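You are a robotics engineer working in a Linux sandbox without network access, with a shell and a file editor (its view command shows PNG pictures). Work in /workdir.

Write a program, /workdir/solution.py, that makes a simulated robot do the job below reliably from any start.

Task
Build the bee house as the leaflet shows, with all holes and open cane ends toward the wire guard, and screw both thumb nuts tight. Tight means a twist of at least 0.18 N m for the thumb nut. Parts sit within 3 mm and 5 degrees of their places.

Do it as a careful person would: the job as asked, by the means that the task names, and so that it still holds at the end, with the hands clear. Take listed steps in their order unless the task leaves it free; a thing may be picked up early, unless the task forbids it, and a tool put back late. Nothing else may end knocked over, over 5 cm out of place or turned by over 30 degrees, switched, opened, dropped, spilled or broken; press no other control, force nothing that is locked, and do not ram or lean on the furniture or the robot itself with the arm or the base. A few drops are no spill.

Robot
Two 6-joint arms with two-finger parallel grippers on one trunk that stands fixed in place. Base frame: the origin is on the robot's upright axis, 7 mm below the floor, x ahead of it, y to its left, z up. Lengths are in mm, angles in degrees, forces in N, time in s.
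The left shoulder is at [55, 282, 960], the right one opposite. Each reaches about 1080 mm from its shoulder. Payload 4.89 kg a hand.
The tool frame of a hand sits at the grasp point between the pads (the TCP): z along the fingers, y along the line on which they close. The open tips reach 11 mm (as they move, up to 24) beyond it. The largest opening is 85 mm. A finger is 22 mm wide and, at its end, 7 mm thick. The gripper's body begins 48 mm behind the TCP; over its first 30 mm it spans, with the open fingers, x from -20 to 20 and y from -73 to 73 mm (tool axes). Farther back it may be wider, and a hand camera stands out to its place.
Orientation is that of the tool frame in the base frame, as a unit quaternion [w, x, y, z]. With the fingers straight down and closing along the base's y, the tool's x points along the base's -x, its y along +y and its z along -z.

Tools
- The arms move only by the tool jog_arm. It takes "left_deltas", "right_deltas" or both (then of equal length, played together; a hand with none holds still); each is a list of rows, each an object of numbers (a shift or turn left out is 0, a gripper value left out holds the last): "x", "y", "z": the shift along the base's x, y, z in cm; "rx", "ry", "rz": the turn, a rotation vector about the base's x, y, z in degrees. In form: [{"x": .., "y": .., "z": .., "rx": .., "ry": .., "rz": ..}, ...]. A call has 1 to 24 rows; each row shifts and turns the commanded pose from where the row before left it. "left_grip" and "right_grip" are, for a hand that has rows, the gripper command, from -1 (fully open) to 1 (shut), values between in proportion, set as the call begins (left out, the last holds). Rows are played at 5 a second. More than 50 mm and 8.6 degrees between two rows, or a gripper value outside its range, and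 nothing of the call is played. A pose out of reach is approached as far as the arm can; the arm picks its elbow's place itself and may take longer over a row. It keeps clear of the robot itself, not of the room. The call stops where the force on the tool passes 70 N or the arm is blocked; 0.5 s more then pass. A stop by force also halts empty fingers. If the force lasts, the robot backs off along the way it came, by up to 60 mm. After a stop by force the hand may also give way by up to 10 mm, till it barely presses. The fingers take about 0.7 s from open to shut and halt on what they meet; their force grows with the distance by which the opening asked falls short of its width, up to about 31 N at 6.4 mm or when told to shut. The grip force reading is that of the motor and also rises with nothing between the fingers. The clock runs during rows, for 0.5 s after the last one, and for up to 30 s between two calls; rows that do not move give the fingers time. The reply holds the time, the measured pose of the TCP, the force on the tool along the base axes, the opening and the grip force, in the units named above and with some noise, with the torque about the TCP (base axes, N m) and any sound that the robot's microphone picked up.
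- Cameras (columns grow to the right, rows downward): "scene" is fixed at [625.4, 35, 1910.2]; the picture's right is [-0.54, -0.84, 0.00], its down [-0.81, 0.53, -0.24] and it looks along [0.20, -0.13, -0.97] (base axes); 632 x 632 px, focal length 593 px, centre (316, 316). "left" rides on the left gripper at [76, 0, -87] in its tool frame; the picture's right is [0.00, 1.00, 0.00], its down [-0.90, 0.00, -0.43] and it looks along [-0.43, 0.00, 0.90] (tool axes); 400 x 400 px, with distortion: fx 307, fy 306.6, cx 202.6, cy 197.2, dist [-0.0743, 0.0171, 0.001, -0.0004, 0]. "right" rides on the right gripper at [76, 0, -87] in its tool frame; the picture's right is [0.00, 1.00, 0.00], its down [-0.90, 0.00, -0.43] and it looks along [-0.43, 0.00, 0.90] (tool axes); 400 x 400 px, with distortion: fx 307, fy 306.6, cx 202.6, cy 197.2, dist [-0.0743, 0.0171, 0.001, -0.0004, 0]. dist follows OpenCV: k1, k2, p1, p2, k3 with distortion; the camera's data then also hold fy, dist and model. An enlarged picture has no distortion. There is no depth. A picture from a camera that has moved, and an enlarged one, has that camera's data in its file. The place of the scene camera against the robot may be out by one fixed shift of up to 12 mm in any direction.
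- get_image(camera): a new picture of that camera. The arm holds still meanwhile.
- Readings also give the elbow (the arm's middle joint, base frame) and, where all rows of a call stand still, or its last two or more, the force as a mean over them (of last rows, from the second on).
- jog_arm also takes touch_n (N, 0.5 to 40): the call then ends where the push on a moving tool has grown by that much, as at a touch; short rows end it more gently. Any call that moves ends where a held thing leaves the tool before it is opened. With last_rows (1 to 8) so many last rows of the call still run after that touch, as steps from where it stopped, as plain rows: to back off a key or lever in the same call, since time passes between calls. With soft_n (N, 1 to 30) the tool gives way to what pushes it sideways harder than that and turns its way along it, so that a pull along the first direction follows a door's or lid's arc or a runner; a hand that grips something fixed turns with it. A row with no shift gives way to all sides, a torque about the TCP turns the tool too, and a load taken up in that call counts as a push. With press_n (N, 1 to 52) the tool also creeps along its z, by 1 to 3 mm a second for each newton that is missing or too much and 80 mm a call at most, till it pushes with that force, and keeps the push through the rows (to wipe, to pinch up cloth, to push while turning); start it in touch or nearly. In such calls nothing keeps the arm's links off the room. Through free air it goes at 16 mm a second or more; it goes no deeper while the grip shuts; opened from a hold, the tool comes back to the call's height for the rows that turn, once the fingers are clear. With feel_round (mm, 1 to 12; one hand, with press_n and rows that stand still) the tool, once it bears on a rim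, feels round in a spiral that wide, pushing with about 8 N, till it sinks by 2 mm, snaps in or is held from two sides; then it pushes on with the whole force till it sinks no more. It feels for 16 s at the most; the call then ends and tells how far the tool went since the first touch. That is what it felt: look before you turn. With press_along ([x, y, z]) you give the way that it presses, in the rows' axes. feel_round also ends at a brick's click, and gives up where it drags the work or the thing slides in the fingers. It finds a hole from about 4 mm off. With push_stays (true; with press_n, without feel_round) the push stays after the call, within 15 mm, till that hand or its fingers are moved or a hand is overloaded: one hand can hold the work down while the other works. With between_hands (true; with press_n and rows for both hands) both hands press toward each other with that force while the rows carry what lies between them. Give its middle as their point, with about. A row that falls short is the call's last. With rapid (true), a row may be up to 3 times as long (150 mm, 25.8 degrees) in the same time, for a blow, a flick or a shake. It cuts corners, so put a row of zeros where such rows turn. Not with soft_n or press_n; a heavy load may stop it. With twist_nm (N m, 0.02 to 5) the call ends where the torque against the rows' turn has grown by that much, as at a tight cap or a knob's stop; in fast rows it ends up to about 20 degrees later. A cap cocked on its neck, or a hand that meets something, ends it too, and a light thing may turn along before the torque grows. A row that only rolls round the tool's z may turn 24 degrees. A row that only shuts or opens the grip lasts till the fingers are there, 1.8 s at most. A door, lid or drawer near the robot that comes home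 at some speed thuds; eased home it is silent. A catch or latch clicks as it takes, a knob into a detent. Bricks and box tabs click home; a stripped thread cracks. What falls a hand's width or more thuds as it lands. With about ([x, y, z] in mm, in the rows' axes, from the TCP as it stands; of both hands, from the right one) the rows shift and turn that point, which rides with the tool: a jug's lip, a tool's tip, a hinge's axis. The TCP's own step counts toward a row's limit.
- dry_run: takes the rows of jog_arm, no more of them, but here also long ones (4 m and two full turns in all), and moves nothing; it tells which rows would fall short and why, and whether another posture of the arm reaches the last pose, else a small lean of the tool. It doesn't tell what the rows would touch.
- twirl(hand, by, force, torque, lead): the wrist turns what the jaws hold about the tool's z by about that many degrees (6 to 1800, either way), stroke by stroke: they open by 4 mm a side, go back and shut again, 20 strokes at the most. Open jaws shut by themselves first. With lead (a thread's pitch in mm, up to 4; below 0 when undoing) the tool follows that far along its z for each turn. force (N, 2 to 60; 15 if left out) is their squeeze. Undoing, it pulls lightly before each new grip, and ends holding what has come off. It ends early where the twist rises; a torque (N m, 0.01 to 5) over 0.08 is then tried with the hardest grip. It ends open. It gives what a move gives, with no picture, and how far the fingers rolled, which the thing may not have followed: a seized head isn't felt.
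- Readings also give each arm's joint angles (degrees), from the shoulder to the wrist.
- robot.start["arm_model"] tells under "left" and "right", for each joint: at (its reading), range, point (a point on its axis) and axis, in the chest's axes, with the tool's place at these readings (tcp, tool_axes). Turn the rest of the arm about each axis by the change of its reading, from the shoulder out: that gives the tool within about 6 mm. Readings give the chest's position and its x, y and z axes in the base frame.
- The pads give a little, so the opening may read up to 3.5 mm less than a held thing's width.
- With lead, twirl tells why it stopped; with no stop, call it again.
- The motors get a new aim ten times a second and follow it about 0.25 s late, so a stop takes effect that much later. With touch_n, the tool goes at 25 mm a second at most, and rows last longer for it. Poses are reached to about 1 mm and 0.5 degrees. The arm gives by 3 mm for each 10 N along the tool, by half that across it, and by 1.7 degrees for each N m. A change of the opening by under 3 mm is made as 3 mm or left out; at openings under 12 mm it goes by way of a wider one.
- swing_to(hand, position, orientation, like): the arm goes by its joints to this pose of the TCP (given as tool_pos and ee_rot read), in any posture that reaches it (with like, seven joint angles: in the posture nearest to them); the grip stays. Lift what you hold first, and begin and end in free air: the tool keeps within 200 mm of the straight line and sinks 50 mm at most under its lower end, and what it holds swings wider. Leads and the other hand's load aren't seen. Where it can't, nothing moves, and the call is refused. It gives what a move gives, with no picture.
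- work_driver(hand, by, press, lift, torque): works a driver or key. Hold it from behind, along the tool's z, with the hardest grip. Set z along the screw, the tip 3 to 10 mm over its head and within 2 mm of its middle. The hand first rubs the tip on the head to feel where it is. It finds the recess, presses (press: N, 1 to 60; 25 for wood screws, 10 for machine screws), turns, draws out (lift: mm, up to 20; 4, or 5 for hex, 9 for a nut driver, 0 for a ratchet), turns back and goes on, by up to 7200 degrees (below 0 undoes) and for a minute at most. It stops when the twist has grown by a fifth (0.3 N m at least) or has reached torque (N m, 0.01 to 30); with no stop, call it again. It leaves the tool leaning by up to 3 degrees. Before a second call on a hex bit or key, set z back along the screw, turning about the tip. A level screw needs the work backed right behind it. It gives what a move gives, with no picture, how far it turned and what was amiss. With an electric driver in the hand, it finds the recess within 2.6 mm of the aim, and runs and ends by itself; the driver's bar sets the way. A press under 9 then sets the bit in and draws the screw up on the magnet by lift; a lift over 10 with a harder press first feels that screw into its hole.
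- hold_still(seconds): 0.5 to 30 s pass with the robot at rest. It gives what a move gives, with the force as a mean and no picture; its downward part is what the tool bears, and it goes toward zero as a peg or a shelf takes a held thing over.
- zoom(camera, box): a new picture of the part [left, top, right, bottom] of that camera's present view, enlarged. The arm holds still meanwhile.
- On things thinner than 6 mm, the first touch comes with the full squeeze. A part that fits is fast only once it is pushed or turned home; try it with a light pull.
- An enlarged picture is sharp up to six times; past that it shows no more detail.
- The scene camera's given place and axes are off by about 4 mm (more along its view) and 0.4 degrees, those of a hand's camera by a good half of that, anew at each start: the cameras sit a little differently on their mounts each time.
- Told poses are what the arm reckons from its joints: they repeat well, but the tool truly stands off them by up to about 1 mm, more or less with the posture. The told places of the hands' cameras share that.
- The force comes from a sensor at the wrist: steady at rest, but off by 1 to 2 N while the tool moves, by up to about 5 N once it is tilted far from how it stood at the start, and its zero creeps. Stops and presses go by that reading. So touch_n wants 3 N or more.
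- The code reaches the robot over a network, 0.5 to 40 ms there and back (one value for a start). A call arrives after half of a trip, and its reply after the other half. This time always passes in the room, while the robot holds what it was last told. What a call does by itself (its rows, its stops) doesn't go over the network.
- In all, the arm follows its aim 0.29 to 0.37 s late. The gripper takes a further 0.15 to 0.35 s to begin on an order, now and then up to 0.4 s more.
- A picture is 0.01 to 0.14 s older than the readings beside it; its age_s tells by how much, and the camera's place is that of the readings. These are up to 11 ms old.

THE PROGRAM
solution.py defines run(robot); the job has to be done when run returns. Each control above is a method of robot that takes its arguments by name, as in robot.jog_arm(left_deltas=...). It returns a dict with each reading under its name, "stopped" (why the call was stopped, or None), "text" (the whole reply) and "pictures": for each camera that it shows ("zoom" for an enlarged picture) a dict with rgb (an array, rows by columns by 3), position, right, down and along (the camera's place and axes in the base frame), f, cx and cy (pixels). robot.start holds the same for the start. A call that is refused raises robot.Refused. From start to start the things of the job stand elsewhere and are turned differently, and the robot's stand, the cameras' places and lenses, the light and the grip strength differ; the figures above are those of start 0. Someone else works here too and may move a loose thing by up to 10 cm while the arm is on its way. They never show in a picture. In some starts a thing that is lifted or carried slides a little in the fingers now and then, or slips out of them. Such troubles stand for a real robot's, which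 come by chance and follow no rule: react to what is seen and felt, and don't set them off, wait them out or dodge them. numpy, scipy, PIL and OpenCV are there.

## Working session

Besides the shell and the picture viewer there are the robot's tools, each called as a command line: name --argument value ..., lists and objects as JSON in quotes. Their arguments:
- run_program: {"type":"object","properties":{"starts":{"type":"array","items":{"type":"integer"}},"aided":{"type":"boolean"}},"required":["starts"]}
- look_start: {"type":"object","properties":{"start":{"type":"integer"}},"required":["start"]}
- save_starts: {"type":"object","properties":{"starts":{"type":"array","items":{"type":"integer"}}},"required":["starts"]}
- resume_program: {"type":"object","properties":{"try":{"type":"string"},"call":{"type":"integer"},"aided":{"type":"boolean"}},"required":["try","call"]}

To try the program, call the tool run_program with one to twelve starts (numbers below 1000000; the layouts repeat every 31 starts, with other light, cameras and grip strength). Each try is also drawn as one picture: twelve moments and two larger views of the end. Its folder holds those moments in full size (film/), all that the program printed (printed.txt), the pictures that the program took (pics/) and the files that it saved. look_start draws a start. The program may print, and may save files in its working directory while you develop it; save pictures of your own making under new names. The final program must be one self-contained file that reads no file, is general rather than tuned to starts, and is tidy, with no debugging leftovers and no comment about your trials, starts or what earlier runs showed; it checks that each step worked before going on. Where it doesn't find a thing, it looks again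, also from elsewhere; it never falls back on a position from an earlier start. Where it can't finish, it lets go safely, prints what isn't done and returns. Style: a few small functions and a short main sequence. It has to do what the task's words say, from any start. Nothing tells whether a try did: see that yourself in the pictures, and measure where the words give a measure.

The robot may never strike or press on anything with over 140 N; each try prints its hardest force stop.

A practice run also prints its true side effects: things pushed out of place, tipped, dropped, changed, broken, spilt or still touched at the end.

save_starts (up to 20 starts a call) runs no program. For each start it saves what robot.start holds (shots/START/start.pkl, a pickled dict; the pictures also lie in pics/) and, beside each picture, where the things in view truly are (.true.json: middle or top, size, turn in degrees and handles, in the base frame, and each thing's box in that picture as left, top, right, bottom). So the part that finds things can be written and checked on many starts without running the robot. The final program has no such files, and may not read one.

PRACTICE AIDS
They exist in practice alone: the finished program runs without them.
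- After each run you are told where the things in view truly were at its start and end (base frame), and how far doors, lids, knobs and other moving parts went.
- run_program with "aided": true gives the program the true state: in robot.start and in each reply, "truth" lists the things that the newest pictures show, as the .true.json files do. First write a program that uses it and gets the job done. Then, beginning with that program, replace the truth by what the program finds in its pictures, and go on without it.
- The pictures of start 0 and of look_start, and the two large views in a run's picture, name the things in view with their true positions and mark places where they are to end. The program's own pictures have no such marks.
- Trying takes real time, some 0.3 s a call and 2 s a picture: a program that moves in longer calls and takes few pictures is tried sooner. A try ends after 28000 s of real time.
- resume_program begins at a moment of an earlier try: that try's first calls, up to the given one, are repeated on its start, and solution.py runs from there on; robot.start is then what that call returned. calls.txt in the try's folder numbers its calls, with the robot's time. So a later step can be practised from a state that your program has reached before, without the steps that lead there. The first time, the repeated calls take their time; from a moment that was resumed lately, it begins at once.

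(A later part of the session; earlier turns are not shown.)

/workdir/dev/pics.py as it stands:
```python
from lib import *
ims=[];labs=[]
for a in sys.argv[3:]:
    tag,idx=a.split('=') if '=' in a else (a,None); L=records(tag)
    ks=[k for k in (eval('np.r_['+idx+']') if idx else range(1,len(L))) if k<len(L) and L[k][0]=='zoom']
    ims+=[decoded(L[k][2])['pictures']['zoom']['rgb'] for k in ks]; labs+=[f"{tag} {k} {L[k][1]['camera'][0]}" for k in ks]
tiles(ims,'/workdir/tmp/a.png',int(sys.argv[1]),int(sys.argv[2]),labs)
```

View /workdir/tmp/a.png

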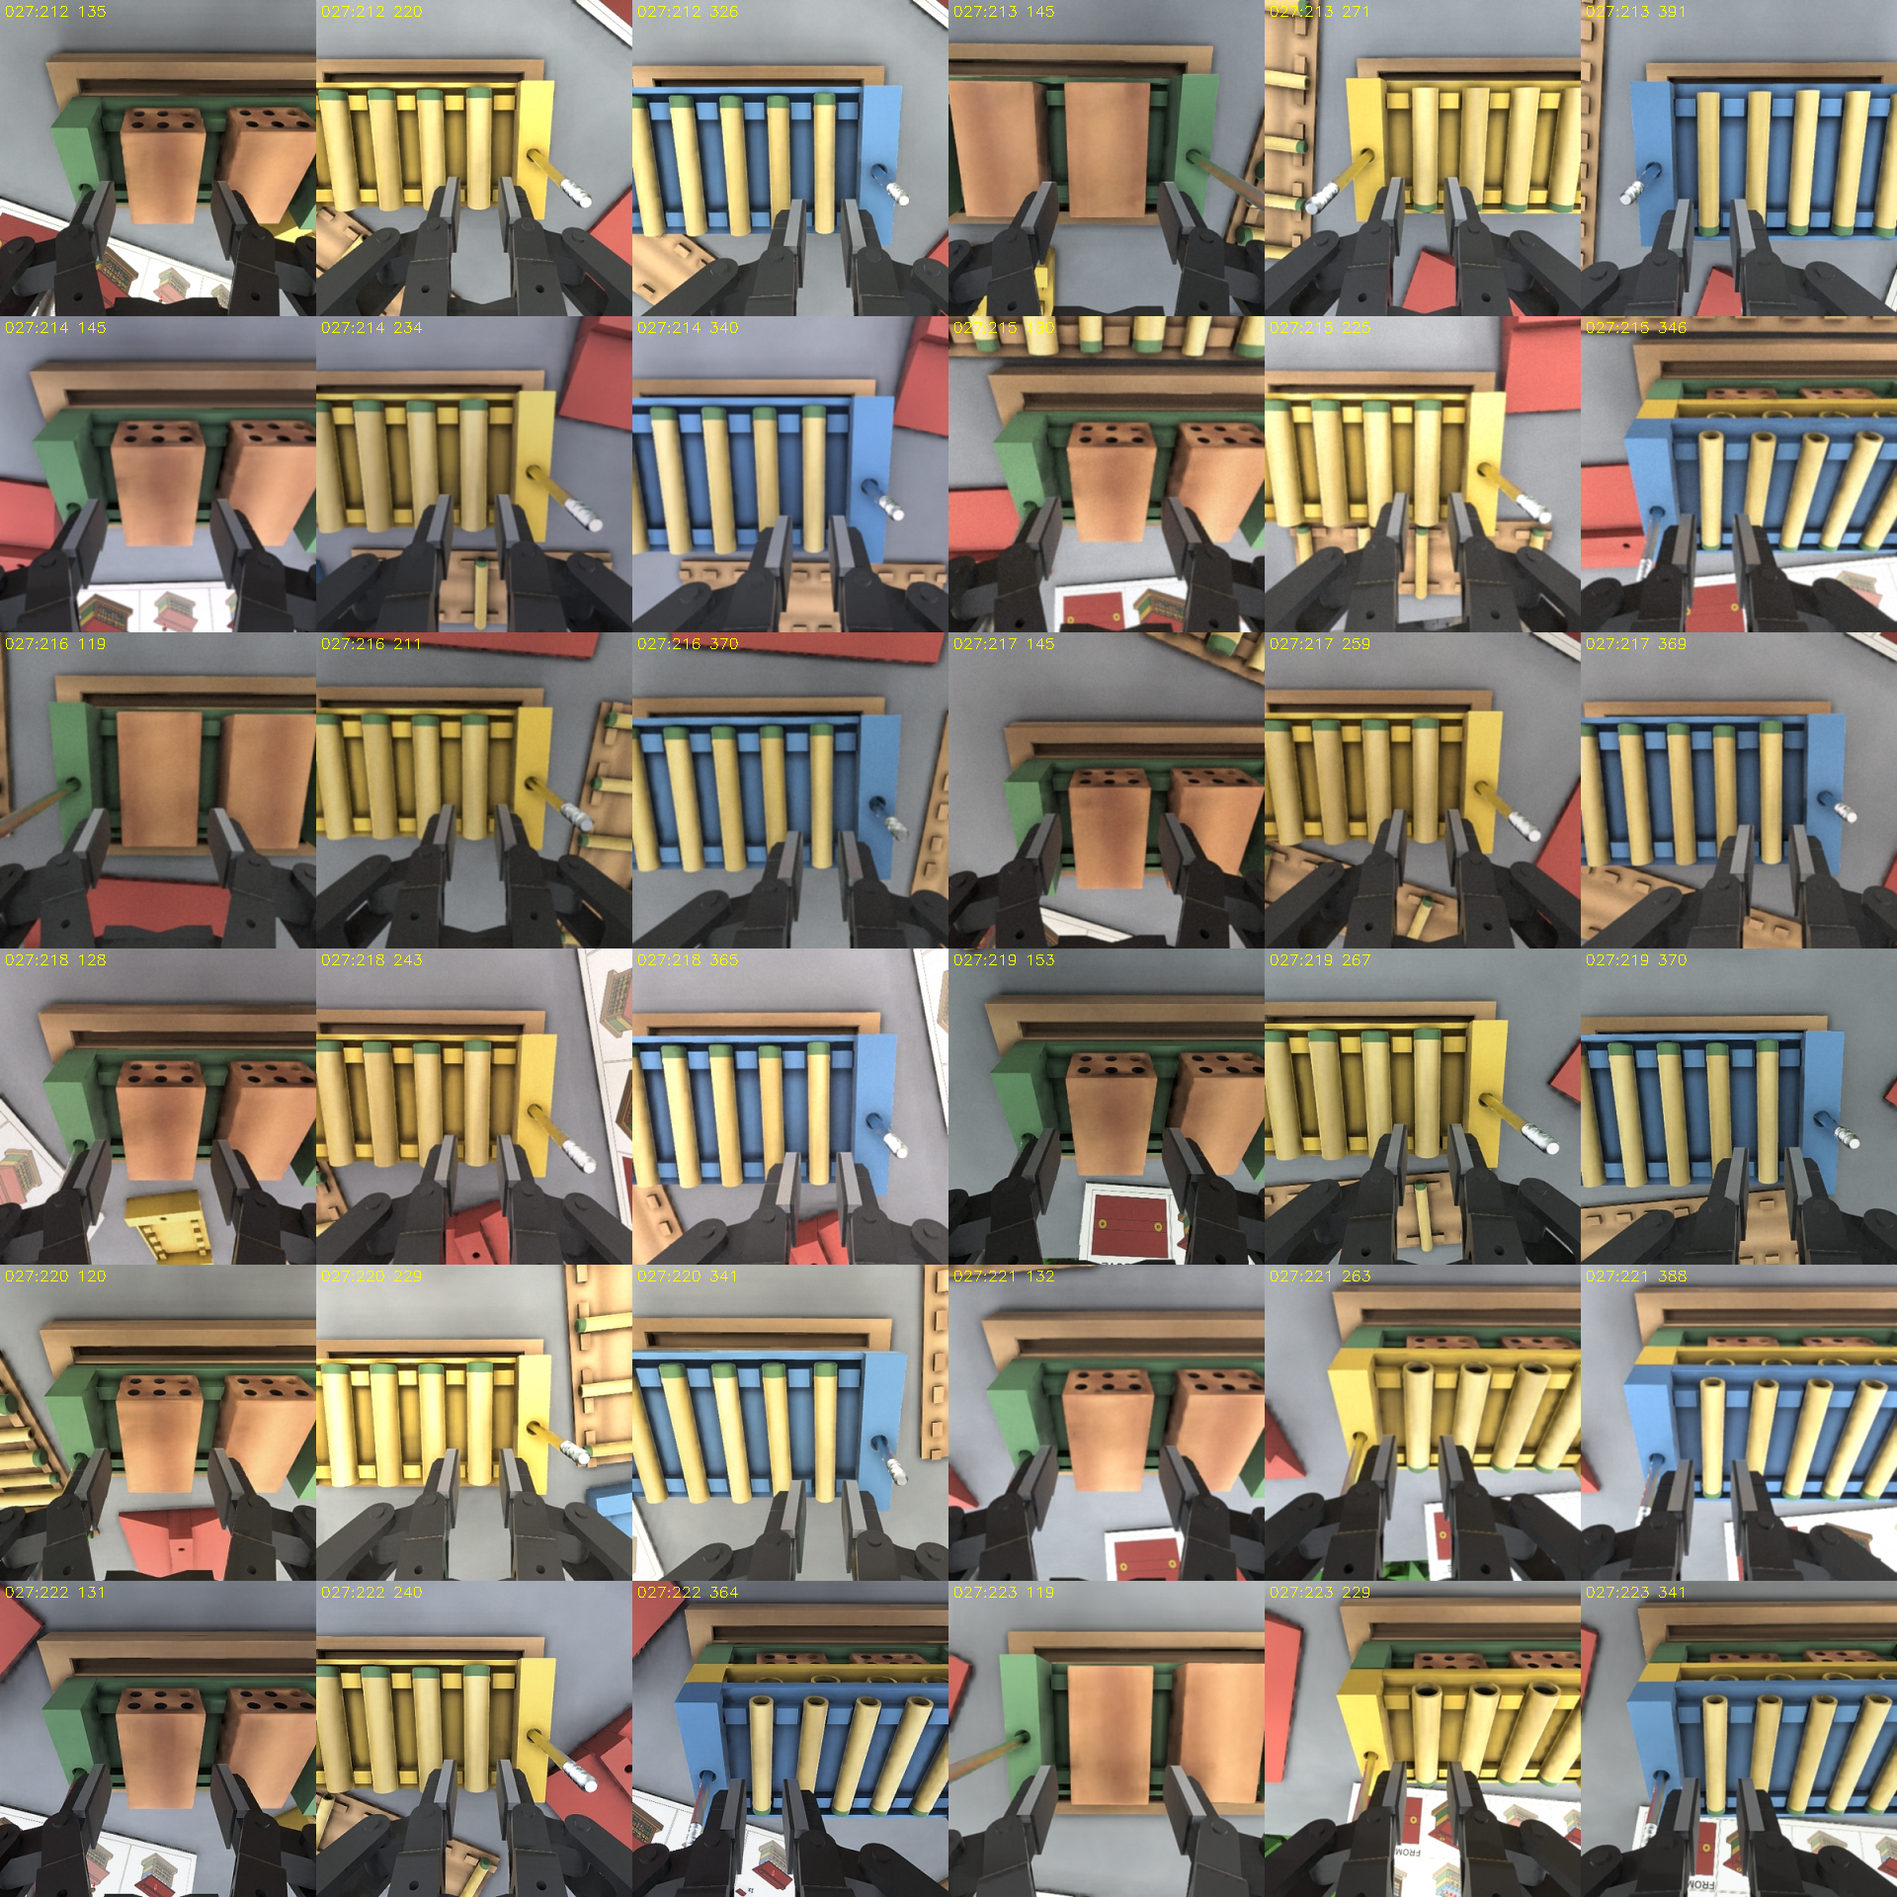

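```bash
cd /workdir && ls runs/027_start216 runs/027_start216/film; cat dev/errs.py; show(){ awk -v a=$2 -v b=$3 '{n=substr($1,2)+0} n>=a && n<=b' runs/027_start$1/out.txt | grep -v -E "settled|either" | cut -c1-170; echo ----; }; show 213 102 130; show 214 66 100; show 216 292 340
```

```text
runs/027_start216:
calls.txt
film
film.png
out.txt
pics
printed.txt
rec.pkl
solution.py
states.pkl

runs/027_start216/film:
00_0s.png
01_73s.png
02_130s.png
03_220s.png
04_310s.png
05_434s.png
06_672s.png
07_940s.png
08_1162s.png
09_1359s.png
10_1677s.png
11_1878s.png
# true seat errors of the parts listed in the last truth of aided runs
from lib import *
allerr={}
for d in sorted(glob.glob(f'/workdir/runs/{sys.argv[1]}_*')):
    L=records(d.split('/')[-1]); tr=[r['truth'] for n,k,r in L if r.get('truth') and len(r['truth'])==16 and 'floor' in r['truth'][0]['name']][-1]
    F=shift(*tr[0]['centre'])@turn(z=tr[1]['yaw']+wrapped(2*(tr[0]['yaw']-tr[1]['yaw']))/2)@shift(z=-88.8); parts=make_parts(); out=[]
    for x in tr[1:]:
        c=placed(inv(F),np.array(x['centre'])); e=min((c-placed(p.seat,p.shape.middle) for p in parts if p.name.split()[-1] in x['name']),key=norm)
        if norm(e)<15: allerr.setdefault(x['name'],[]).append(e)
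        out.append(round(float(norm(e)),1))
    print(d[-3:],out)
for n,e in allerr.items(): print(n,len(e),np.mean(e,0),np.std(e,0),np.min(e,0),np.max(e,0))
[102 305s] inspect drilled block right 0.91 [ 677.31 -419.48   -0.22   -0.22   -0.08  -87.94] True
[102 305s] seated? drilled block [219.5  272.17 -32.9   -0.    -0.21  94.11]
[102 305s] direct drilled block right 2.0 [-0.   30.   31.79  0.    0.   90.  ]
[104 317s] confirm drilled block 0.63 [ 0.19  0.   -0.04  0.   -0.04 -0.01]
[106 321s] lowered 24 left 0.4 [-0.1  0.7  0.1] [-0.1  -0.02  0.01]
[107 323s] gripped 52.1 [-0.4  0.8  1.4] [-0.14  0.1  -0.01]
[111 334s] recheck drilled block 0.53 0.71 [ 0.03  1.65 -2.14  2.88  0.03 -0.01]
[112 334s] confirm floor 0.89 [-0.38  0.63 -0.62 -0.08  0.02 -0.03]
[114 339s] lowered 42.0 left 1.6 [-0.3  0.   2.7] [-0.08 -0.04 -0.02]
[115 339s] recheck drilled block 0.71 0.71 [-0.01 -0.11  0.13 -0.22 -0.01 -0.01]
[115 339s] level? 0.4
[119 344s] recheck drilled block 0.72 0.89 [  0.    -0.02  -0.05   0.01   0.09 179.96]
[119 344s] seated? drilled block [  0.11  -0.03  -0.09   0.01   0.1  179.81]
[119 344s] TROUBLE drilled block the drilled block does not sit right [ 905.91 -154.8   788.19]
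[123 353s] inspect floor right 0.85 [ 869.98 -153.96   -0.05   -0.05    0.31  178.01] True
[126 362s] inspect drilled block right 0.81 [ 906.25 -155.18   31.88   -0.06    0.21  177.66] True
[126 362s] seated? drilled block [-0.31  0.06 -0.09 -0.06  0.01 -0.35]
[126 362s] seated? drilled block [220.68 347.12 -32.99  -0.1    0.26 158.86]
[126 362s] direct drilled block right 1.7 [ -0.   -22.03  33.62   9.42   9.42 -89.64]
[129 372s] confirm drilled block 0.89 [-0.46  0.2  -0.46  0.   -0.   -0.  ]
----
[66 205s] confirm floor 0.86 [-0.01 -0.12  0.62 -0.05 -0.05  0.01]
[68 210s] confirm green tray 0.11 [ 5.4   1.85  0.08 -0.    0.01 -0.38]
[68 210s] TROUBLE green tray the green tray is not where it was [876.51 136.12 766.11]
[73 222s] inspect floor right 0.79 [ 897.31 -123.88    0.62    0.01   -0.08  -95.89] True
[78 236s] inspect green tray left 0.63 [918.25 112.93   0.     0.     0.    90.74] True
[78 236s] seated? green tray [-237.71   -3.48  -24.43   -0.08   -0.09 -173.37]
[78 236s] TROUBLE green tray there is no way to bring the green tray within reach [918.25 112.93 766.11]
[85 257s] inspect floor right 0.82 [ 897.38 -124.01    0.62    0.01   -0.08  -95.84] True
[90 272s] inspect green tray left 0.85 [921.32 112.7    0.    -0.    -0.   -89.31] True
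[90 272s] seated? green tray [-237.92   -0.27  -24.43   -0.06    0.05    6.54]
[90 272s] direct green tray left 2.3 [-91.   -29.39  48.62  18.82 -18.82  88.56]
[92 277s] confirm floor 0.89 [-1.42  1.28 -0.03  0.04 -0.02  0.18]
[94 282s] confirm green tray 0.88 [ 0.08  0.01 -0.09 -0.03  0.01  0.08]
[96 286s] lowered 24 left 0.7 [-0.6 -1.1 -0.5] [ 0.11 -0.1   0.09]
[97 288s] gripped 22.0 [-0.3 -1.  -0.4] [ 0.15 -0.08  0.1 ]
[100 296s] recheck green tray 0.77 0.79 [ 0.03  0.66 -0.46  0.29  0.05 -0.08]
----
[292 678s] gripped 12.9 [ 0.4 -0.5 -1.2] [0.07 0.08 0.01]
[295 686s] recheck thin cane 0.43 0.71 [ 0.07  1.56 -1.82  9.54 -0.01  0.07]
[296 686s] confirm floor 0.7 [ 0.13 -0.17 -0.27 -0.07 -0.02 -0.03]
[298 692s] lowered 30.0 left 2.3 [ 0.3 -0.7  3.4] [0.11 0.09 0.06]
[299 692s] recheck thin cane 0.46 0.73 [ 0.05  3.07 -1.72 22.99 -0.02  0.26]
[299 692s] level? 22.5
[299 692s] BLOCKED thin cane 0 0 0 [  0.49  -3.26  -1.32 -23.28   0.2    0.14]
[301 696s] recheck thin cane 0.51 0.65 [ -0.26   0.65   6.45 -14.31  -0.02  -0.52]
[302 696s] confirm floor 0.71 [ 0.1  -0.24 -0.54  0.22 -0.02  0.17]
[302 696s] TROUBLE thin cane the thin cane has shifted too far in the fingers [ 856.89 -285.    909.9 ]
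[302 696s] relay thin cane ['right'] 0.1 [ 620.   -480.    748.39   -0.     -0.   -122.  ]
[306 708s] lowered 33 left 7.7 [ 1.2 -0.3  0. ] [0.1  0.24 0.07]
[310 719s] inspect floor right 0.76 [ 886.47 -283.04    0.1    -0.27   -0.61  179.86] True
[313 727s] FIND thin cane scene 0.84 [ 620 -481    6    0    0 -122] 0.83 [ 620 -480   10   -2    3 -123]
[317 744s] inspect thin cane right 0.86 [ 620.36 -480.96    6.92   -3.7    -1.37 -122.22] True
[317 744s] seated? thin cane [ 236.61  198.51 -103.55    1.45   -3.52   57.86]
[317 744s] direct thin cane right 1.1 [-0.   -2.8  21.36  9.42 -9.42 89.64]
[319 759s] confirm thin cane 0.87 [ 0.29 -0.33 -0.3   0.02  0.03  0.09]
[321 763s] lowered 24 left 0.2 [ 0.1  0.5 -1. ] [-0.07 -0.02  0.  ]
[322 765s] gripped 12.9 [ 0.3  0.6 -0.7] [-0.08  0.01  0.  ]
[324 770s] TROUBLE thin cane something slipped out of the right hand [ 620.61 -480.94  963.28]
[328 780s] inspect floor right 0.76 [ 886.43 -283.19    0.1    -0.27   -0.61  179.91] True
[331 787s] FIND thin cane scene 0.91 [ 623 -484    6    0    0 -122] 0.86 [ 623 -484    8   -2    3 -123]
[335 806s] inspect thin cane right 0.86 [ 623.08 -484.21    7.25   -3.83   -1.29 -122.24] True
[335 806s] seated? thin cane [ 234.02  201.37 -103.21    1.38   -3.63   57.78]
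[335 806s] direct thin cane right 1.2 [-0.   -0.   19.61  0.    0.   90.  ]
[337 821s] confirm thin cane 0.89 [ 0.25 -0.09 -0.45  0.01  0.02  0.11]
[339 825s] lowered 24 left -0.1 [ 0.7  0.6 -0.7] [-0.1   0.08  0.02]
[340 827s] gripped 12.9 [ 0.7  0.2 -0.6] [-0.04  0.09  0.02]
----
```

```bash
cd /workdir && grep -n -B3 -A1 -E "BLOCKED thumb nut" runs/027_start220/out.txt | grep -v settled | cut -c1-130; grep "seated? roof\|seated? thumb" runs/027_start220/out.txt; grep -B6 -A4 TROUBLE runs/027_start215/out.txt | cut -c1-150;  grep -B3 -A4 "BLOCKED roof" runs/027_start219/out.txt | grep -v settled | cut -c1-130
```

```text
303-[440 991s] confirm floor 0.71 [-3.57 -1.97 -0.76 -0.03  0.03  0.26]
305-[444 998s] lowered 11.999999999999995 left 5.8 [0.1 2.9 3.5] [-0.4   0.22 -0.25]
306:[444 998s] BLOCKED thumb nut 0 0 0 [ 0.1  -0.11 10.47  0.02  0.05 -0.07]
307-[446 1001s] recheck thumb nut 0.77 0.67 [-2.68 -1.51 -0.33  0.16  0.48  0.  ]
308-[447 1001s] confirm floor 0.72 [ 0.82  1.01 -0.2   0.07  0.01 -0.14]
310-[449 1006s] lowered 11.999999999999995 left 7.1 [-1.1  3.1  4.8] [-0.46  0.18 -0.34]
311:[449 1006s] BLOCKED thumb nut 0 0 0 [-0.54  0.12 11.   -0.02 -0.13  0.08]
312-[451 1009s] recheck thumb nut 0.75 0.77 [ 0.01  0.18  0.02  0.22  0.2  -0.  ]
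313-[452 1009s] confirm floor 0.74 [ 0.12  0.13 -0.26  0.06  0.    0.  ]
315-[454 1013s] lowered 11.999999999999995 left 6.6 [-0.3  3.5  4.4] [-0.45  0.21 -0.33]
316:[454 1013s] BLOCKED thumb nut 0 1.1 0 [ 0.09 -0.81 11.08 -0.1  -0.15  0.07]
317-[456 1016s] recheck thumb nut 0.8 0.77 [1.7  0.93 0.25 0.48 0.01 0.01]
318-[457 1016s] confirm floor 0.74 [ 0.42  0.25 -0.37  0.04  0.    0.02]
320-[459 1020s] lowered 11.999999999999995 left 7.2 [-0.8  3.4  3.9] [-0.47  0.19 -0.34]
321:[459 1020s] BLOCKED thumb nut 0 -1.1 0 [ 0.09  0.83 11.44  0.28  0.1   0.01]
322-[461 1023s] recheck thumb nut 0.75 0.76 [0.94 0.53 0.13 0.3  0.   0.01]
323-[462 1023s] confirm floor 0.76 [ 0.33  0.15 -0.2   0.04 -0.    0.01]
325-[464 1028s] lowered 11.999999999999995 left 7.5 [-0.7  3.3  3.9] [-0.49  0.2  -0.33]
326:[464 1028s] BLOCKED thumb nut 0 0 0.7 [ 0.08  0.01 11.31 -0.16 -0.34  0.54]
327-[466 1031s] recheck thumb nut 0.77 0.77 [-0.37 -0.26 -0.05  0.11  0.14 -0.01]
328-[467 1031s] confirm floor 0.74 [ 0.54  0.36 -0.27  0.06  0.01  0.08]
330-[472 1039s] lowered 11.999999999999995 left 7.5 [-0.2  3.1  3.9] [-0.44  0.25 -0.27]
331:[472 1039s] BLOCKED thumb nut 0 0 -0.7 [-0.29  0.37 12.09  0.25 -0.02 -0.29]
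332-[474 1042s] recheck thumb nut 0.77 0.82 [0.64 0.52 0.11 0.29 0.05 0.01]
333-[475 1042s] confirm floor 0.78 [ 0.08  0.46  0.    0.04 -0.01 -0.08]
335-[478 1047s] lowered 11.999999999999995 left 7.5 [-1.3  3.5  3.7] [-0.49  0.19 -0.36]
336:[478 1047s] BLOCKED thumb nut 1.2 0 0 [-1.59 -0.51 11.78 -0.26 -0.27 -0.21]
337-[480 1050s] recheck thumb nut 0.76 0.74 [-0.49 -0.27 -0.06  0.    0.11  0.  ]
[399 902s] seated? roof [  -2.46  292.01 -127.52   -0.08   -0.77  -84.74]
[427 964s] seated? roof [ 0.17  0.38 -0.04  0.   -0.   -0.03]
[427 964s] seated? thumb nut [  21.32  259.85 -173.51   -0.28   -0.23    0.  ]
[487 1059s] seated? thumb nut [-0.05  0.85  0.    0.   -0.    0.  ]
[487 1059s] seated? thumb nut [  10.13  309.51 -167.67   -0.11   -0.21    0.  ]
[505 1095s] seated? thumb nut [-0.03  0.02  0.    0.   -0.    0.  ]
[397 878s] confirm back panel 0.81 [ 2.3   1.59  0.51  0.01 -0.01  0.26]
[398 880s] settled 0 [-0.12  0.31 -0.66 -0.58 -0.01  0.43]
[399 882s] lowered 24 left -0.7 [ 0.5  0.9 -0.4] [-0.08  0.05 -0.03]
[400 884s] gripped 8.8 [ 0.4  0.8 -0.6] [-0.08 -0.04 -0.03]
[409 909s] recheck back panel 0.39 0.9 [ 0.19  0.37 -4.41  0.36 -0.02  0.05]
[410 909s] confirm floor 0.34 [ 0.18 -0.32  1.67  0.11 -0.02 -0.94]
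[410 909s] TROUBLE back panel the floor is not where it was [ 934.32 -140.38  946.28]
[410 909s] relay back panel ['right'] 0.0 [ 830.   -510.    743.07    0.      0.    167.  ]
[416 922s] settled 3 [ 0.55 -0.01 -0.67 -0.16  0.05  0.02]
[417 924s] lowered 33 left -0.5 [-0.2  1.5 -0.4] [-0.18 -0.09 -0.1 ]
[422 936s] either [0.61]
[468 1166s] recheck roof 0.89 0 [ 0.  0.  0.  0.  0. -0.]
[472 1173s] lowered 60.599999999999994 left 36.7 [-0.3  0.2 -3.8] [-0.05  0.01  0.  ]
[472 1173s] BLOCKED roof 0 0 0 [ 0.23 -0.29 34.3   0.09 -0.15 -0.1 ]
[474 1176s] recheck roof 0.89 0 [ 0.  0.  0.  0. -0.  0.]
[478 1183s] lowered 60.599999999999994 left 35.7 [ 0.  -2.8 -3.2] [-0.11  0.09 -0.05]
[478 1183s] BLOCKED roof 0 0 0 [-0.29 -0.83 33.42 -0.36  0.16 -0.08]
[480 1186s] recheck roof 0.88 0 [-0.  0.  0. -0.  0.  0.]
[484 1192s] lowered 60.599999999999994 left 36.1 [-0.2 -0.2 -3. ] [0.05 0.02 0.01]
[484 1192s] BLOCKED roof 0 1.1 0 [ 1.08 -0.61 34.07  0.02 -0.36 -0.11]
[486 1195s] recheck roof 0.88 0 [-0.  0.  0.  0. -0.  0.]
[491 1205s] lowered 60.599999999999994 left 1.7 [ 2.6 -1.7  0.7] [0.01 0.05 0.01]
[495 1210s] seated? roof [ 0.11 -0.86 -0.12  0.   -0.   -0.02]
```

```bash
cd /workdir/dev && grep -E "either" ../runs/027_start213/out.txt | sed -n 14,22p; python pics.py 5 390 027:213=97:127 027:220=439,440 027:215=405:411
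```

```text
[94 274s] either [0.83]
[96 280s] either [0.   0.   0.01 0.01]
[102 305s] either [0.77 0.91 0.91 0.77]
[123 353s] either [0.85]
[126 362s] either [0.6  0.81 0.81 0.61]
[165 459s] either [0.79]
[174 486s] either [0.83 0.67 0.67 0.81]
[499 1206s] either [0.87]
[506 1254s] either [0.84 0.   0.   0.85]
```

View /workdir/tmp/a.png

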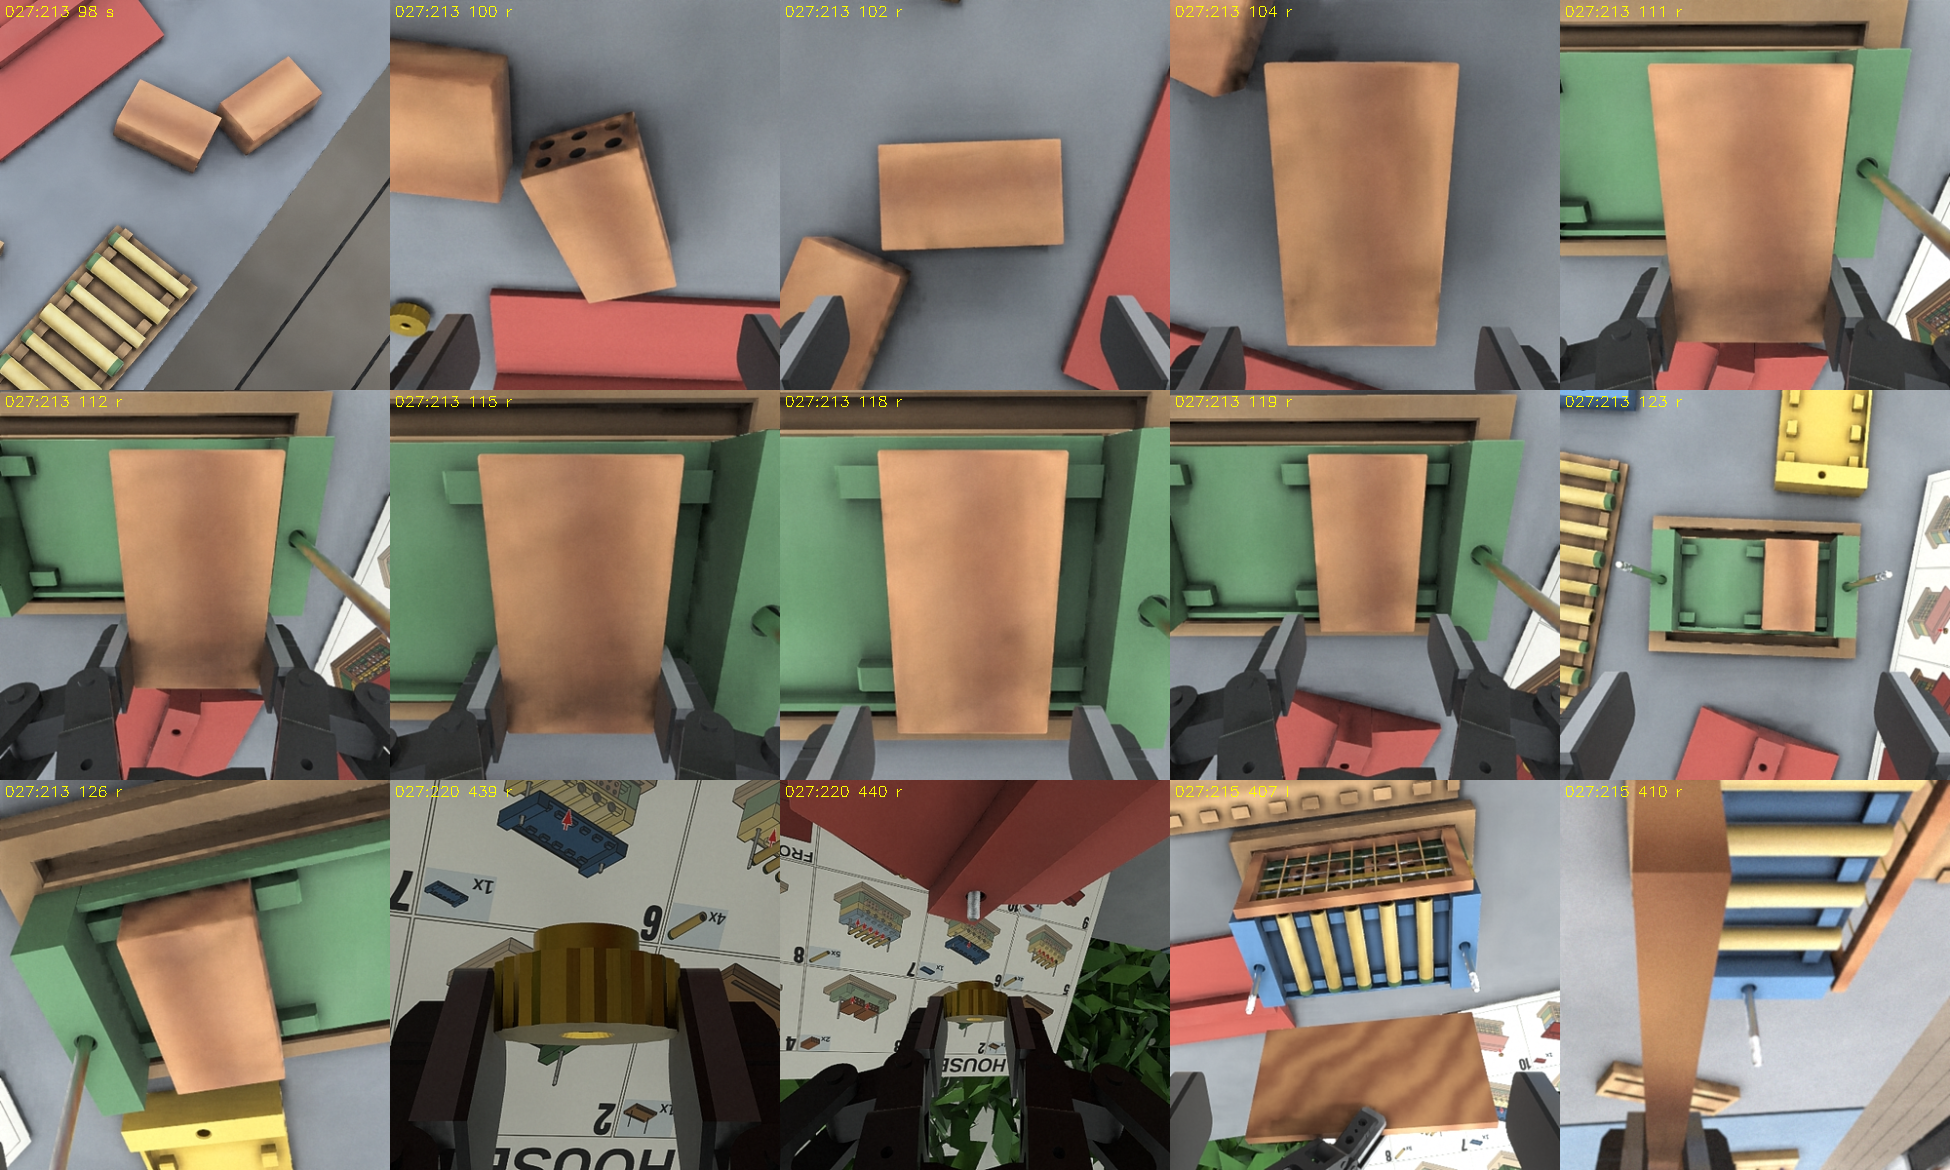

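```bash
cd /workdir && wc -l src/*.py && cat src/10_geometry.py src/20_kit.py
```

```text
  157 src/10_geometry.py
  153 src/20_kit.py
  323 src/30_vision.py
  210 src/40_arm.py
  134 src/50_bench.py
  203 src/55_survey.py
  290 src/60_plan.py
  310 src/70_skills.py
   53 src/80_main.py
 1833 total
"""Builds the bee house of the leaflet and screws its two thumb nuts tight.

Every part is known by its shape.  The shapes are fitted to the edges in the pictures, which
gives the places of the parts and the errors of the cameras' mounts.  For each step of the
leaflet a grasp is chosen that is within reach and clear of everything else; the part is then
picked, measured in the hand, lowered by feel and looked at in its place.

Lengths are in mm, angles in degrees, forces in N; poses are 4 x 4 matrices in the base frame.
"""
from contextlib import suppress
from copy import copy
from functools import lru_cache
from itertools import product

import cv2
import numpy as np
from numpy.linalg import inv, norm
from scipy.spatial import ConvexHull
from scipy.spatial.transform import Rotation


class Trouble(Exception):
    """A step did not work out."""


# ------------------------------------------------------------------------------------ geometry

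SIDES = (-1, 1)
UP = np.array([0.0, 0.0, 1.0])


def unit(v):
    return v / (norm(v, axis=-1, keepdims=True) + 1e-12)


def shift(x=0.0, y=0.0, z=0.0):
    T = np.eye(4)
    T[:3, 3] = x, y, z
    return T


def turn(x=0.0, y=0.0, z=0.0):
    T = np.eye(4)
    T[:3, :3] = cv2.Rodrigues(np.radians([float(x), float(y), float(z)]))[0]
    return T


def turn_of(T):
    return Rotation.from_matrix(T[:3, :3]).as_rotvec(degrees=True)


def placed(T, points):
    return points @ T[:3, :3].T + T[:3, 3]


def moved(T, step):
    """T after a step [shift, turn] in base axes about its own origin."""
    return shift(*(T[:3, 3] + step[:3])) @ turn(*step[3:]) @ shift(*-T[:3, 3]) @ T


def step_between(A, B):
    return np.r_[B[:3, 3] - A[:3, 3], turn_of(B @ inv(A))]


def bearing(v):
    return np.degrees(np.arctan2(v[1], v[0]))


def wrapped(angle):
    return (angle + 180) % 360 - 180


def prism(outline, axis, low, high):
    return np.vstack([np.insert(np.array(outline, float), axis, end, axis=1) for end in (low, high)])


def box(x0, x1, y0, y1, z0, z1):
    return prism([(x0, y0), (x1, y0), (x1, y1), (x0, y1)], 2, z0, z1)


def ring(centre, radius, axis=2, count=20):
    a = np.arange(count) * 2 * np.pi / count
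    return np.insert(radius * np.c_[np.cos(a), np.sin(a)], axis, 0, axis=1) + centre


def along(starts, ends, spacing=3.0):
    """Points on straight lines, each with the direction of its line."""
    counts = np.maximum(1, np.round(norm(ends - starts, axis=1) / spacing)).astype(int)
    line = np.repeat(np.arange(len(counts)), counts)
    part = np.concatenate([(np.arange(n) + 0.5) / n for n in counts])[:, None]
    return np.c_[starts[line] + part * (ends - starts)[line], unit(ends - starts)[line]]


def around(loop):
    return along(loop, np.roll(loop, 1, axis=0))


def prism_edges(corners):
    low, high = np.split(corners, 2)
    return np.vstack([around(low), around(high), along(low, high)])


class Shape:
    """A rigid body made of convex prisms and of cylinders (end, other end, radius).

    marks are closed outlines on its faces, such as the rims of holes."""

    def __init__(self, prisms=(), cylinders=(), marks=()):
        self.cylinders = [(np.array(a, float), np.array(b, float), r) for a, b, r in cylinders]
        drums = [np.vstack([ring(end, r, np.argmax(abs(b - a)), 12) for end in (a, b)]) for a, b, r in self.cylinders]
        rims = [ring(end, 1.01 * r, np.argmax(abs(b - a))) for a, b, r in self.cylinders for end in (a, b)]
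        solids = [*prisms, *drums]
        faces = [np.unique(ConvexHull(corners).equations.round(5), axis=0) for corners in solids]
        self.solids = [(f[:, :3].astype("f4"), f[:, 3:].astype("f4")) for f in faces]
        self.corners = np.vstack(solids)
        self.corners = self.corners[ConvexHull(self.corners).vertices]
        self.low, self.high = self.corners.min(0), self.corners.max(0)
        self.middle = (self.low + self.high) / 2
        self.radius = norm(self.corners - self.middle, axis=1).max()
        self.wire = np.vstack([prism_edges(corners)[:, :3] for corners in solids])
        self.edges = np.vstack([self.outer(prism_edges(p)) for p in prisms] + [around(m) for m in [*marks, *rims]])

    def distance(self, points):
        """How far points are outside the body at least; below 0 inside."""
        columns = points.T.astype("f4")
        return np.min([(normals @ columns + offsets).max(0) for normals, offsets in self.solids], axis=0)

    def outer(self, edges):
        """Those edge points at which the whole body has a corner that juts out."""
        a = np.arange(24)[:, None, None] * np.pi / 12
        u = unit(np.cross(edges[:, 3:], [0.31, 0.57, 0.76]))
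        probes = edges[:, :3] + 0.2 * (u * np.cos(a) + np.cross(edges[:, 3:], u) * np.sin(a))
        return edges[(self.distance(probes.reshape(-1, 3)).reshape(24, -1) < 0).sum(0) < 11]

    def hides(self, points, eye, margin):
        """Which points the body, grown by margin, hides from the eye; the eye's own casing hides nothing."""
        hidden, columns = np.zeros(len(points), bool), points.T.astype("f4")
        for normals, offsets in self.solids:
            here, there = normals @ columns + offsets - margin, normals @ eye[:, None].astype("f4") + offsets - margin
            part = here / np.where(here == there, 1e-6, here - there)
            enters = np.where(here > 0, np.where(there > 0, 2, part), 0).max(0)
            hidden |= (there > 12).any() & (enters < np.where((here <= 0) & (there > 0), part, 1).min(0))
        return hidden

    def contours(self, eye):
        """The edge points [place, direction], with the sides that cylinders show to the eye."""
        edges = [self.edges]
        for a, b, r in self.cylinders:
            side = r * unit(np.cross(b - a, eye - a))
            edges.append(along(np.array([a + side, a - side]), np.array([b + side, b - side]), 2.0))
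        return np.vstack(edges)

    def outline(self, eye):
        edges = self.contours(eye)
        return edges[~self.hides(edges[:, :3], eye, -0.1)]


# ------------------------------------------------------------------------------------- the kit
# A part's frame is that of the finished house: x along the ridge, y toward the back panel, z up.
# Its origin is in the middle of the underside; that of a cane is in the middle of its axis.

ROD_X, ROD_TOP = 91.0, 177.6
FLOOR_TOP, SLOT_Y, SLOT_BOTTOM = 24.0, 58.0, 12.0
ROOF_TOP, NUT_TOP, PANEL_END, PANEL_TOP, RACK_PITCH = 42.0, 15.3, 95.0, 110.4, 33.0
UPRIGHT, TURNED, FLIPPED, TIPPED = np.eye(4), turn(z=180), turn(y=180), turn(x=90)
NOWHERE = np.eye(4)  # the pose of what has not been found: under the robot, in nothing's way
COLOURS = {  # the ranges of hue, of saturation and of brightness against the table's
    "red": (-12, 14, 0.33, 1, 0.3, 9), "wood": (14, 44, 0.22, 0.72, 0.36, 9), "yellow": (37, 66, 0.28, 1, 0.3, 9),
    "brass": (35, 82, 0.2, 1, 0.3, 9), "cane": (31, 64, 0.15, 0.68, 0.3, 9), "green": (58, 160, 0.13, 1, 0.2, 9),
    "blue": (192, 228, 0.26, 1, 0.3, 9), "paper": (0, 360, 0, 0.19, 1.12, 9), "dark": (0, 360, 0, 1, 0, 0.42)}


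def spots(colour, xs, ys, zs):
    return [(colour, point) for point in product(xs, ys, zs)]


class Thing:
    """A shape with spots of known colour on it, and its pose T.

    twins are the turns that leave it the same, doubles those that leave it nearly so,
    and rests are the poses in which it can lie on a table."""

    def __init__(self, name, kind, shape, coloured, twins=(), doubles=(), rests=()):
        self.name, self.kind, self.shape, self.T = name, kind, shape, NOWHERE
        self.colours = np.array([list(COLOURS).index(colour) for colour, _ in coloured], int)
        self.spots = np.array([point for _, point in coloured], float)
        self.twins, self.doubles = ([shift(*shape.middle) @ T @ shift(*-shape.middle) for T in (UPRIGHT, *turns)]
                                    for turns in (twins, doubles))
        self.rests = [shift(z=-placed(T, shape.corners)[:, 2].min()) @ T for T in (UPRIGHT, *rests)]
        self.seat = self.holder = self.source = None

    @property
    def middle(self):
        return placed(self.T, self.shape.middle)


def corners_of(things):
    return np.vstack([placed(thing.T, thing.shape.corners) for thing in things])


def put(things, T):
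    """Move things as one, so that the first comes to the pose T."""
    move = T @ inv(things[0].T)
    for thing in things:
        thing.T = move @ thing.T


def pegs(end, centres, gaps, top):
    starts, ends = np.r_[-end, centres + gaps / 2], np.r_[centres - gaps / 2, end]
    return [box(x0, x1, 31 * s, 41 * s, 0, top) for x0, x1 in zip(starts, ends) for s in SIDES]


def make_floor():
    slots = [box(-95.7, 95.7, s * SLOT_Y - 5.1, s * SLOT_Y + 5.1, FLOOR_TOP, 0)[:4] for s in SIDES]
    rods = [((s * ROD_X, 0, FLOOR_TOP - 5), (s * ROD_X, 0, ROD_TOP - 1), 3.0) for s in SIDES]
    shape = Shape([box(-115, 115, -75, 75, 0, FLOOR_TOP)], rods, slots)
    coloured = spots("wood", (-108, -70, -25, 25, 70, 108), (-69, -40, -14, 14, 40, 69), [FLOOR_TOP])
    return Thing("floor", "floor", shape, coloured, [TURNED])


def make_tray(colour, height, count, pitch, width, peg_top):
    nests = (np.arange(count) - (count - 1) / 2) * pitch
    solids = [box(-102, 102, -50, 50, 0, 8), box(-90, 90, 46.5, 50, 0, 17), *pegs(80, nests, width + 1.2, peg_top)]
    solids += [box(80 * s, 102 * s, -50, 50, 0, height) for s in SIDES]
    shape = Shape(solids, marks=[ring((s * ROD_X, 0, height), 3.95) for s in SIDES])
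    coloured = spots(colour, (-94, 94), (-43, -25, 25, 43), [height]) + spots(colour, (-50, 0, 50), (-15, 15), [8])
    tray = Thing(f"{colour} tray", "tray", shape, coloured, doubles=[TURNED])
    tray.nests = nests
    return tray


def make_block():
    holes = [ring((x, -45, z), 3.8, 1, 12) for x, z in product((-16, 0, 16), (9.5, 24.5))]
    coloured = spots("wood", (-20, 0, 20), (-39, -13, 13, 39), (0, 34)) + spots("wood", (-26, 26), (-35, 0, 35), (12, 22))
    coloured += spots("dark", (-16, 0, 16), [-45], (9.5, 24.5)) + spots("wood", (-16, 0, 16), [45], (9.5, 24.5))
    shape = Shape([box(-26, 26, -45, 45, 0, 34)], marks=holes)
    return Thing("drilled block", "block", shape, coloured, [FLIPPED], [TURNED], [turn(y=90), TIPPED, TIPPED @ TURNED])


def make_cane(name, radius):
    bore = ring((0, -45, 0), radius - 2, 1)[np.r_[1:10, 8:1:-1]]
    shape = Shape(cylinders=[((0, -45, 0), (0, 39, 0), radius), ((0, 39, 0), (0, 45, 0), radius)], marks=[bore])
    bands = [("cane", y) for y in (-41, -20, 0, 18, 35)] + [("green", 42)]
    coloured = [(colour, point) for colour, y in bands for point in ring((0, y, 0), radius, 1, 12)]
    return Thing(name, "cane", shape, coloured, doubles=[TURNED])


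def make_panel(name, open_frame):
    solids, wires, twins = [box(-PANEL_END, PANEL_END, -4.5, 4.5, 0, PANEL_TOP)], [], [TURNED]
    coloured = spots("wood", (-85, -45, 0, 45, 85), [0], (0, PANEL_TOP)) + spots("wood", (-89, 89), (-4.5, 4.5), (30, 55, 80))
    coloured += spots("wood", (-60, 0, 60), (-4.5, 4.5), (13, 105))
    if open_frame:
        solids = [box(-PANEL_END, PANEL_END, -4.5, 4.5, *z) for z in ((0, 16), (100.4, PANEL_TOP))]
        solids += [box(83 * s, PANEL_END * s, -4.5, 4.5, 0, PANEL_TOP) for s in SIDES]
        wires = [np.array([(-80, 0, z), (80, 0, z)]) for z in (37.5, 58.5, 79.5)]
    else:
        twins += [FLIPPED, FLIPPED @ TURNED]
    return Thing(name, "panel", Shape(solids, marks=wires), coloured, twins, [FLIPPED] * open_frame, [TIPPED])


def make_roof():
    solids = [prism([(-85, 0), (85, 0), (85, 7), (15, 28), (-15, 28), (-85, 7)], 0, -120, 120),
              box(-120, 120, -15, 15, 0, ROOF_TOP)]
    shape = Shape(solids, marks=[ring((s * ROD_X, 0, ROOF_TOP), 3.9) for s in SIDES])
    xs = (-112, -60, 0, 60, 112)
    coloured = spots("red", xs, (-78, 78), (0, 9.2)) + spots("red", xs, [0], (0, ROOF_TOP))
    return Thing("roof", "roof", shape, coloured, [TURNED])


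def make_nut():
    shape = Shape(cylinders=[((0, 0, 5.3), (0, 0, NUT_TOP), 13.85), ((0, 0, 0), (0, 0, 5.3), 7.5)],
                  marks=[ring((0, 0, z), 4.0) for z in (0, NUT_TOP)])
    coloured = [("brass", point) for z in (5.3, NUT_TOP) for point in ring((0, 0, z), 10, 2, 8)]
    twins = [turn(z=yaw) for yaw in range(30, 360, 30)]
    return Thing("thumb nut", "nut", shape, coloured, twins, [FLIPPED], [TIPPED, FLIPPED])


def make_rack():
    solids = [box(-151, 151, -50, 50, 0, 6), *pegs(152, np.arange(-4, 5) * 33.0, 19.5, 11)]
    coloured = spots("wood", np.linspace(-145, 145, 11), (-44, 44), [6]) + spots("cane", np.arange(-4, 5) * 33, (-25, 25), [15])
    return Thing("cane rack", "holder", Shape(solids), coloured, doubles=[TURNED])


def make_stand():
    coloured = spots("wood", (-100, -50, 0, 50, 100), (-35, 35), [20]) + spots("wood", (-80, 0, 80), (-22, 22), [114])
    return Thing("panel stand", "holder", Shape([box(-105, 105, -40, 40, 0, 20)]), coloured, doubles=[TURNED])


def make_leaflet():
    sheet = [("paper", (0.5 * s, y, 0.866 * s)) for y, s in product((-204, -100, 0, 100, 204), (5, 100, 200, 294))]
    return Thing("leaflet", "holder", Shape([prism([(0, 0), (150, 260), (150, 0)], 1, -210, 210)]), sheet)


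def make_parts():
    """The parts in the leaflet's order, each with its seat on the floor."""
    layers = [(make_tray("green", 44, 2, 72, 52, 17), [make_block() for _ in range(2)]),
              (make_tray("yellow", 30, 4, 35, 18, 15.5), [make_cane("thick cane", 9.0) for _ in range(4)]),
              (make_tray("blue", 25, 5, 29, 13, 14.5), [make_cane("thin cane", 6.5) for _ in range(5)])]
    seats, height = [], FLOOR_TOP
    for tray, fillers in layers:
        seats.append((tray, shift(z=height)))
        seats += [(filler, shift(x, 0, height + 8 - filler.shape.low[2])) for filler, x in zip(fillers, tray.nests)]
        height += tray.shape.high[2]
    seats += [(make_panel("wire guard", True), shift(0, -SLOT_Y, SLOT_BOTTOM)),
              (make_panel("back panel", False), shift(0, SLOT_Y, SLOT_BOTTOM)), (make_roof(), shift(z=height))]
    seats += [(make_nut(), shift(s * ROD_X, 0, height + ROOF_TOP)) for s in SIDES]
    for part, seat in seats:
        part.seat = seat
    return [part for part, _ in seats]
```

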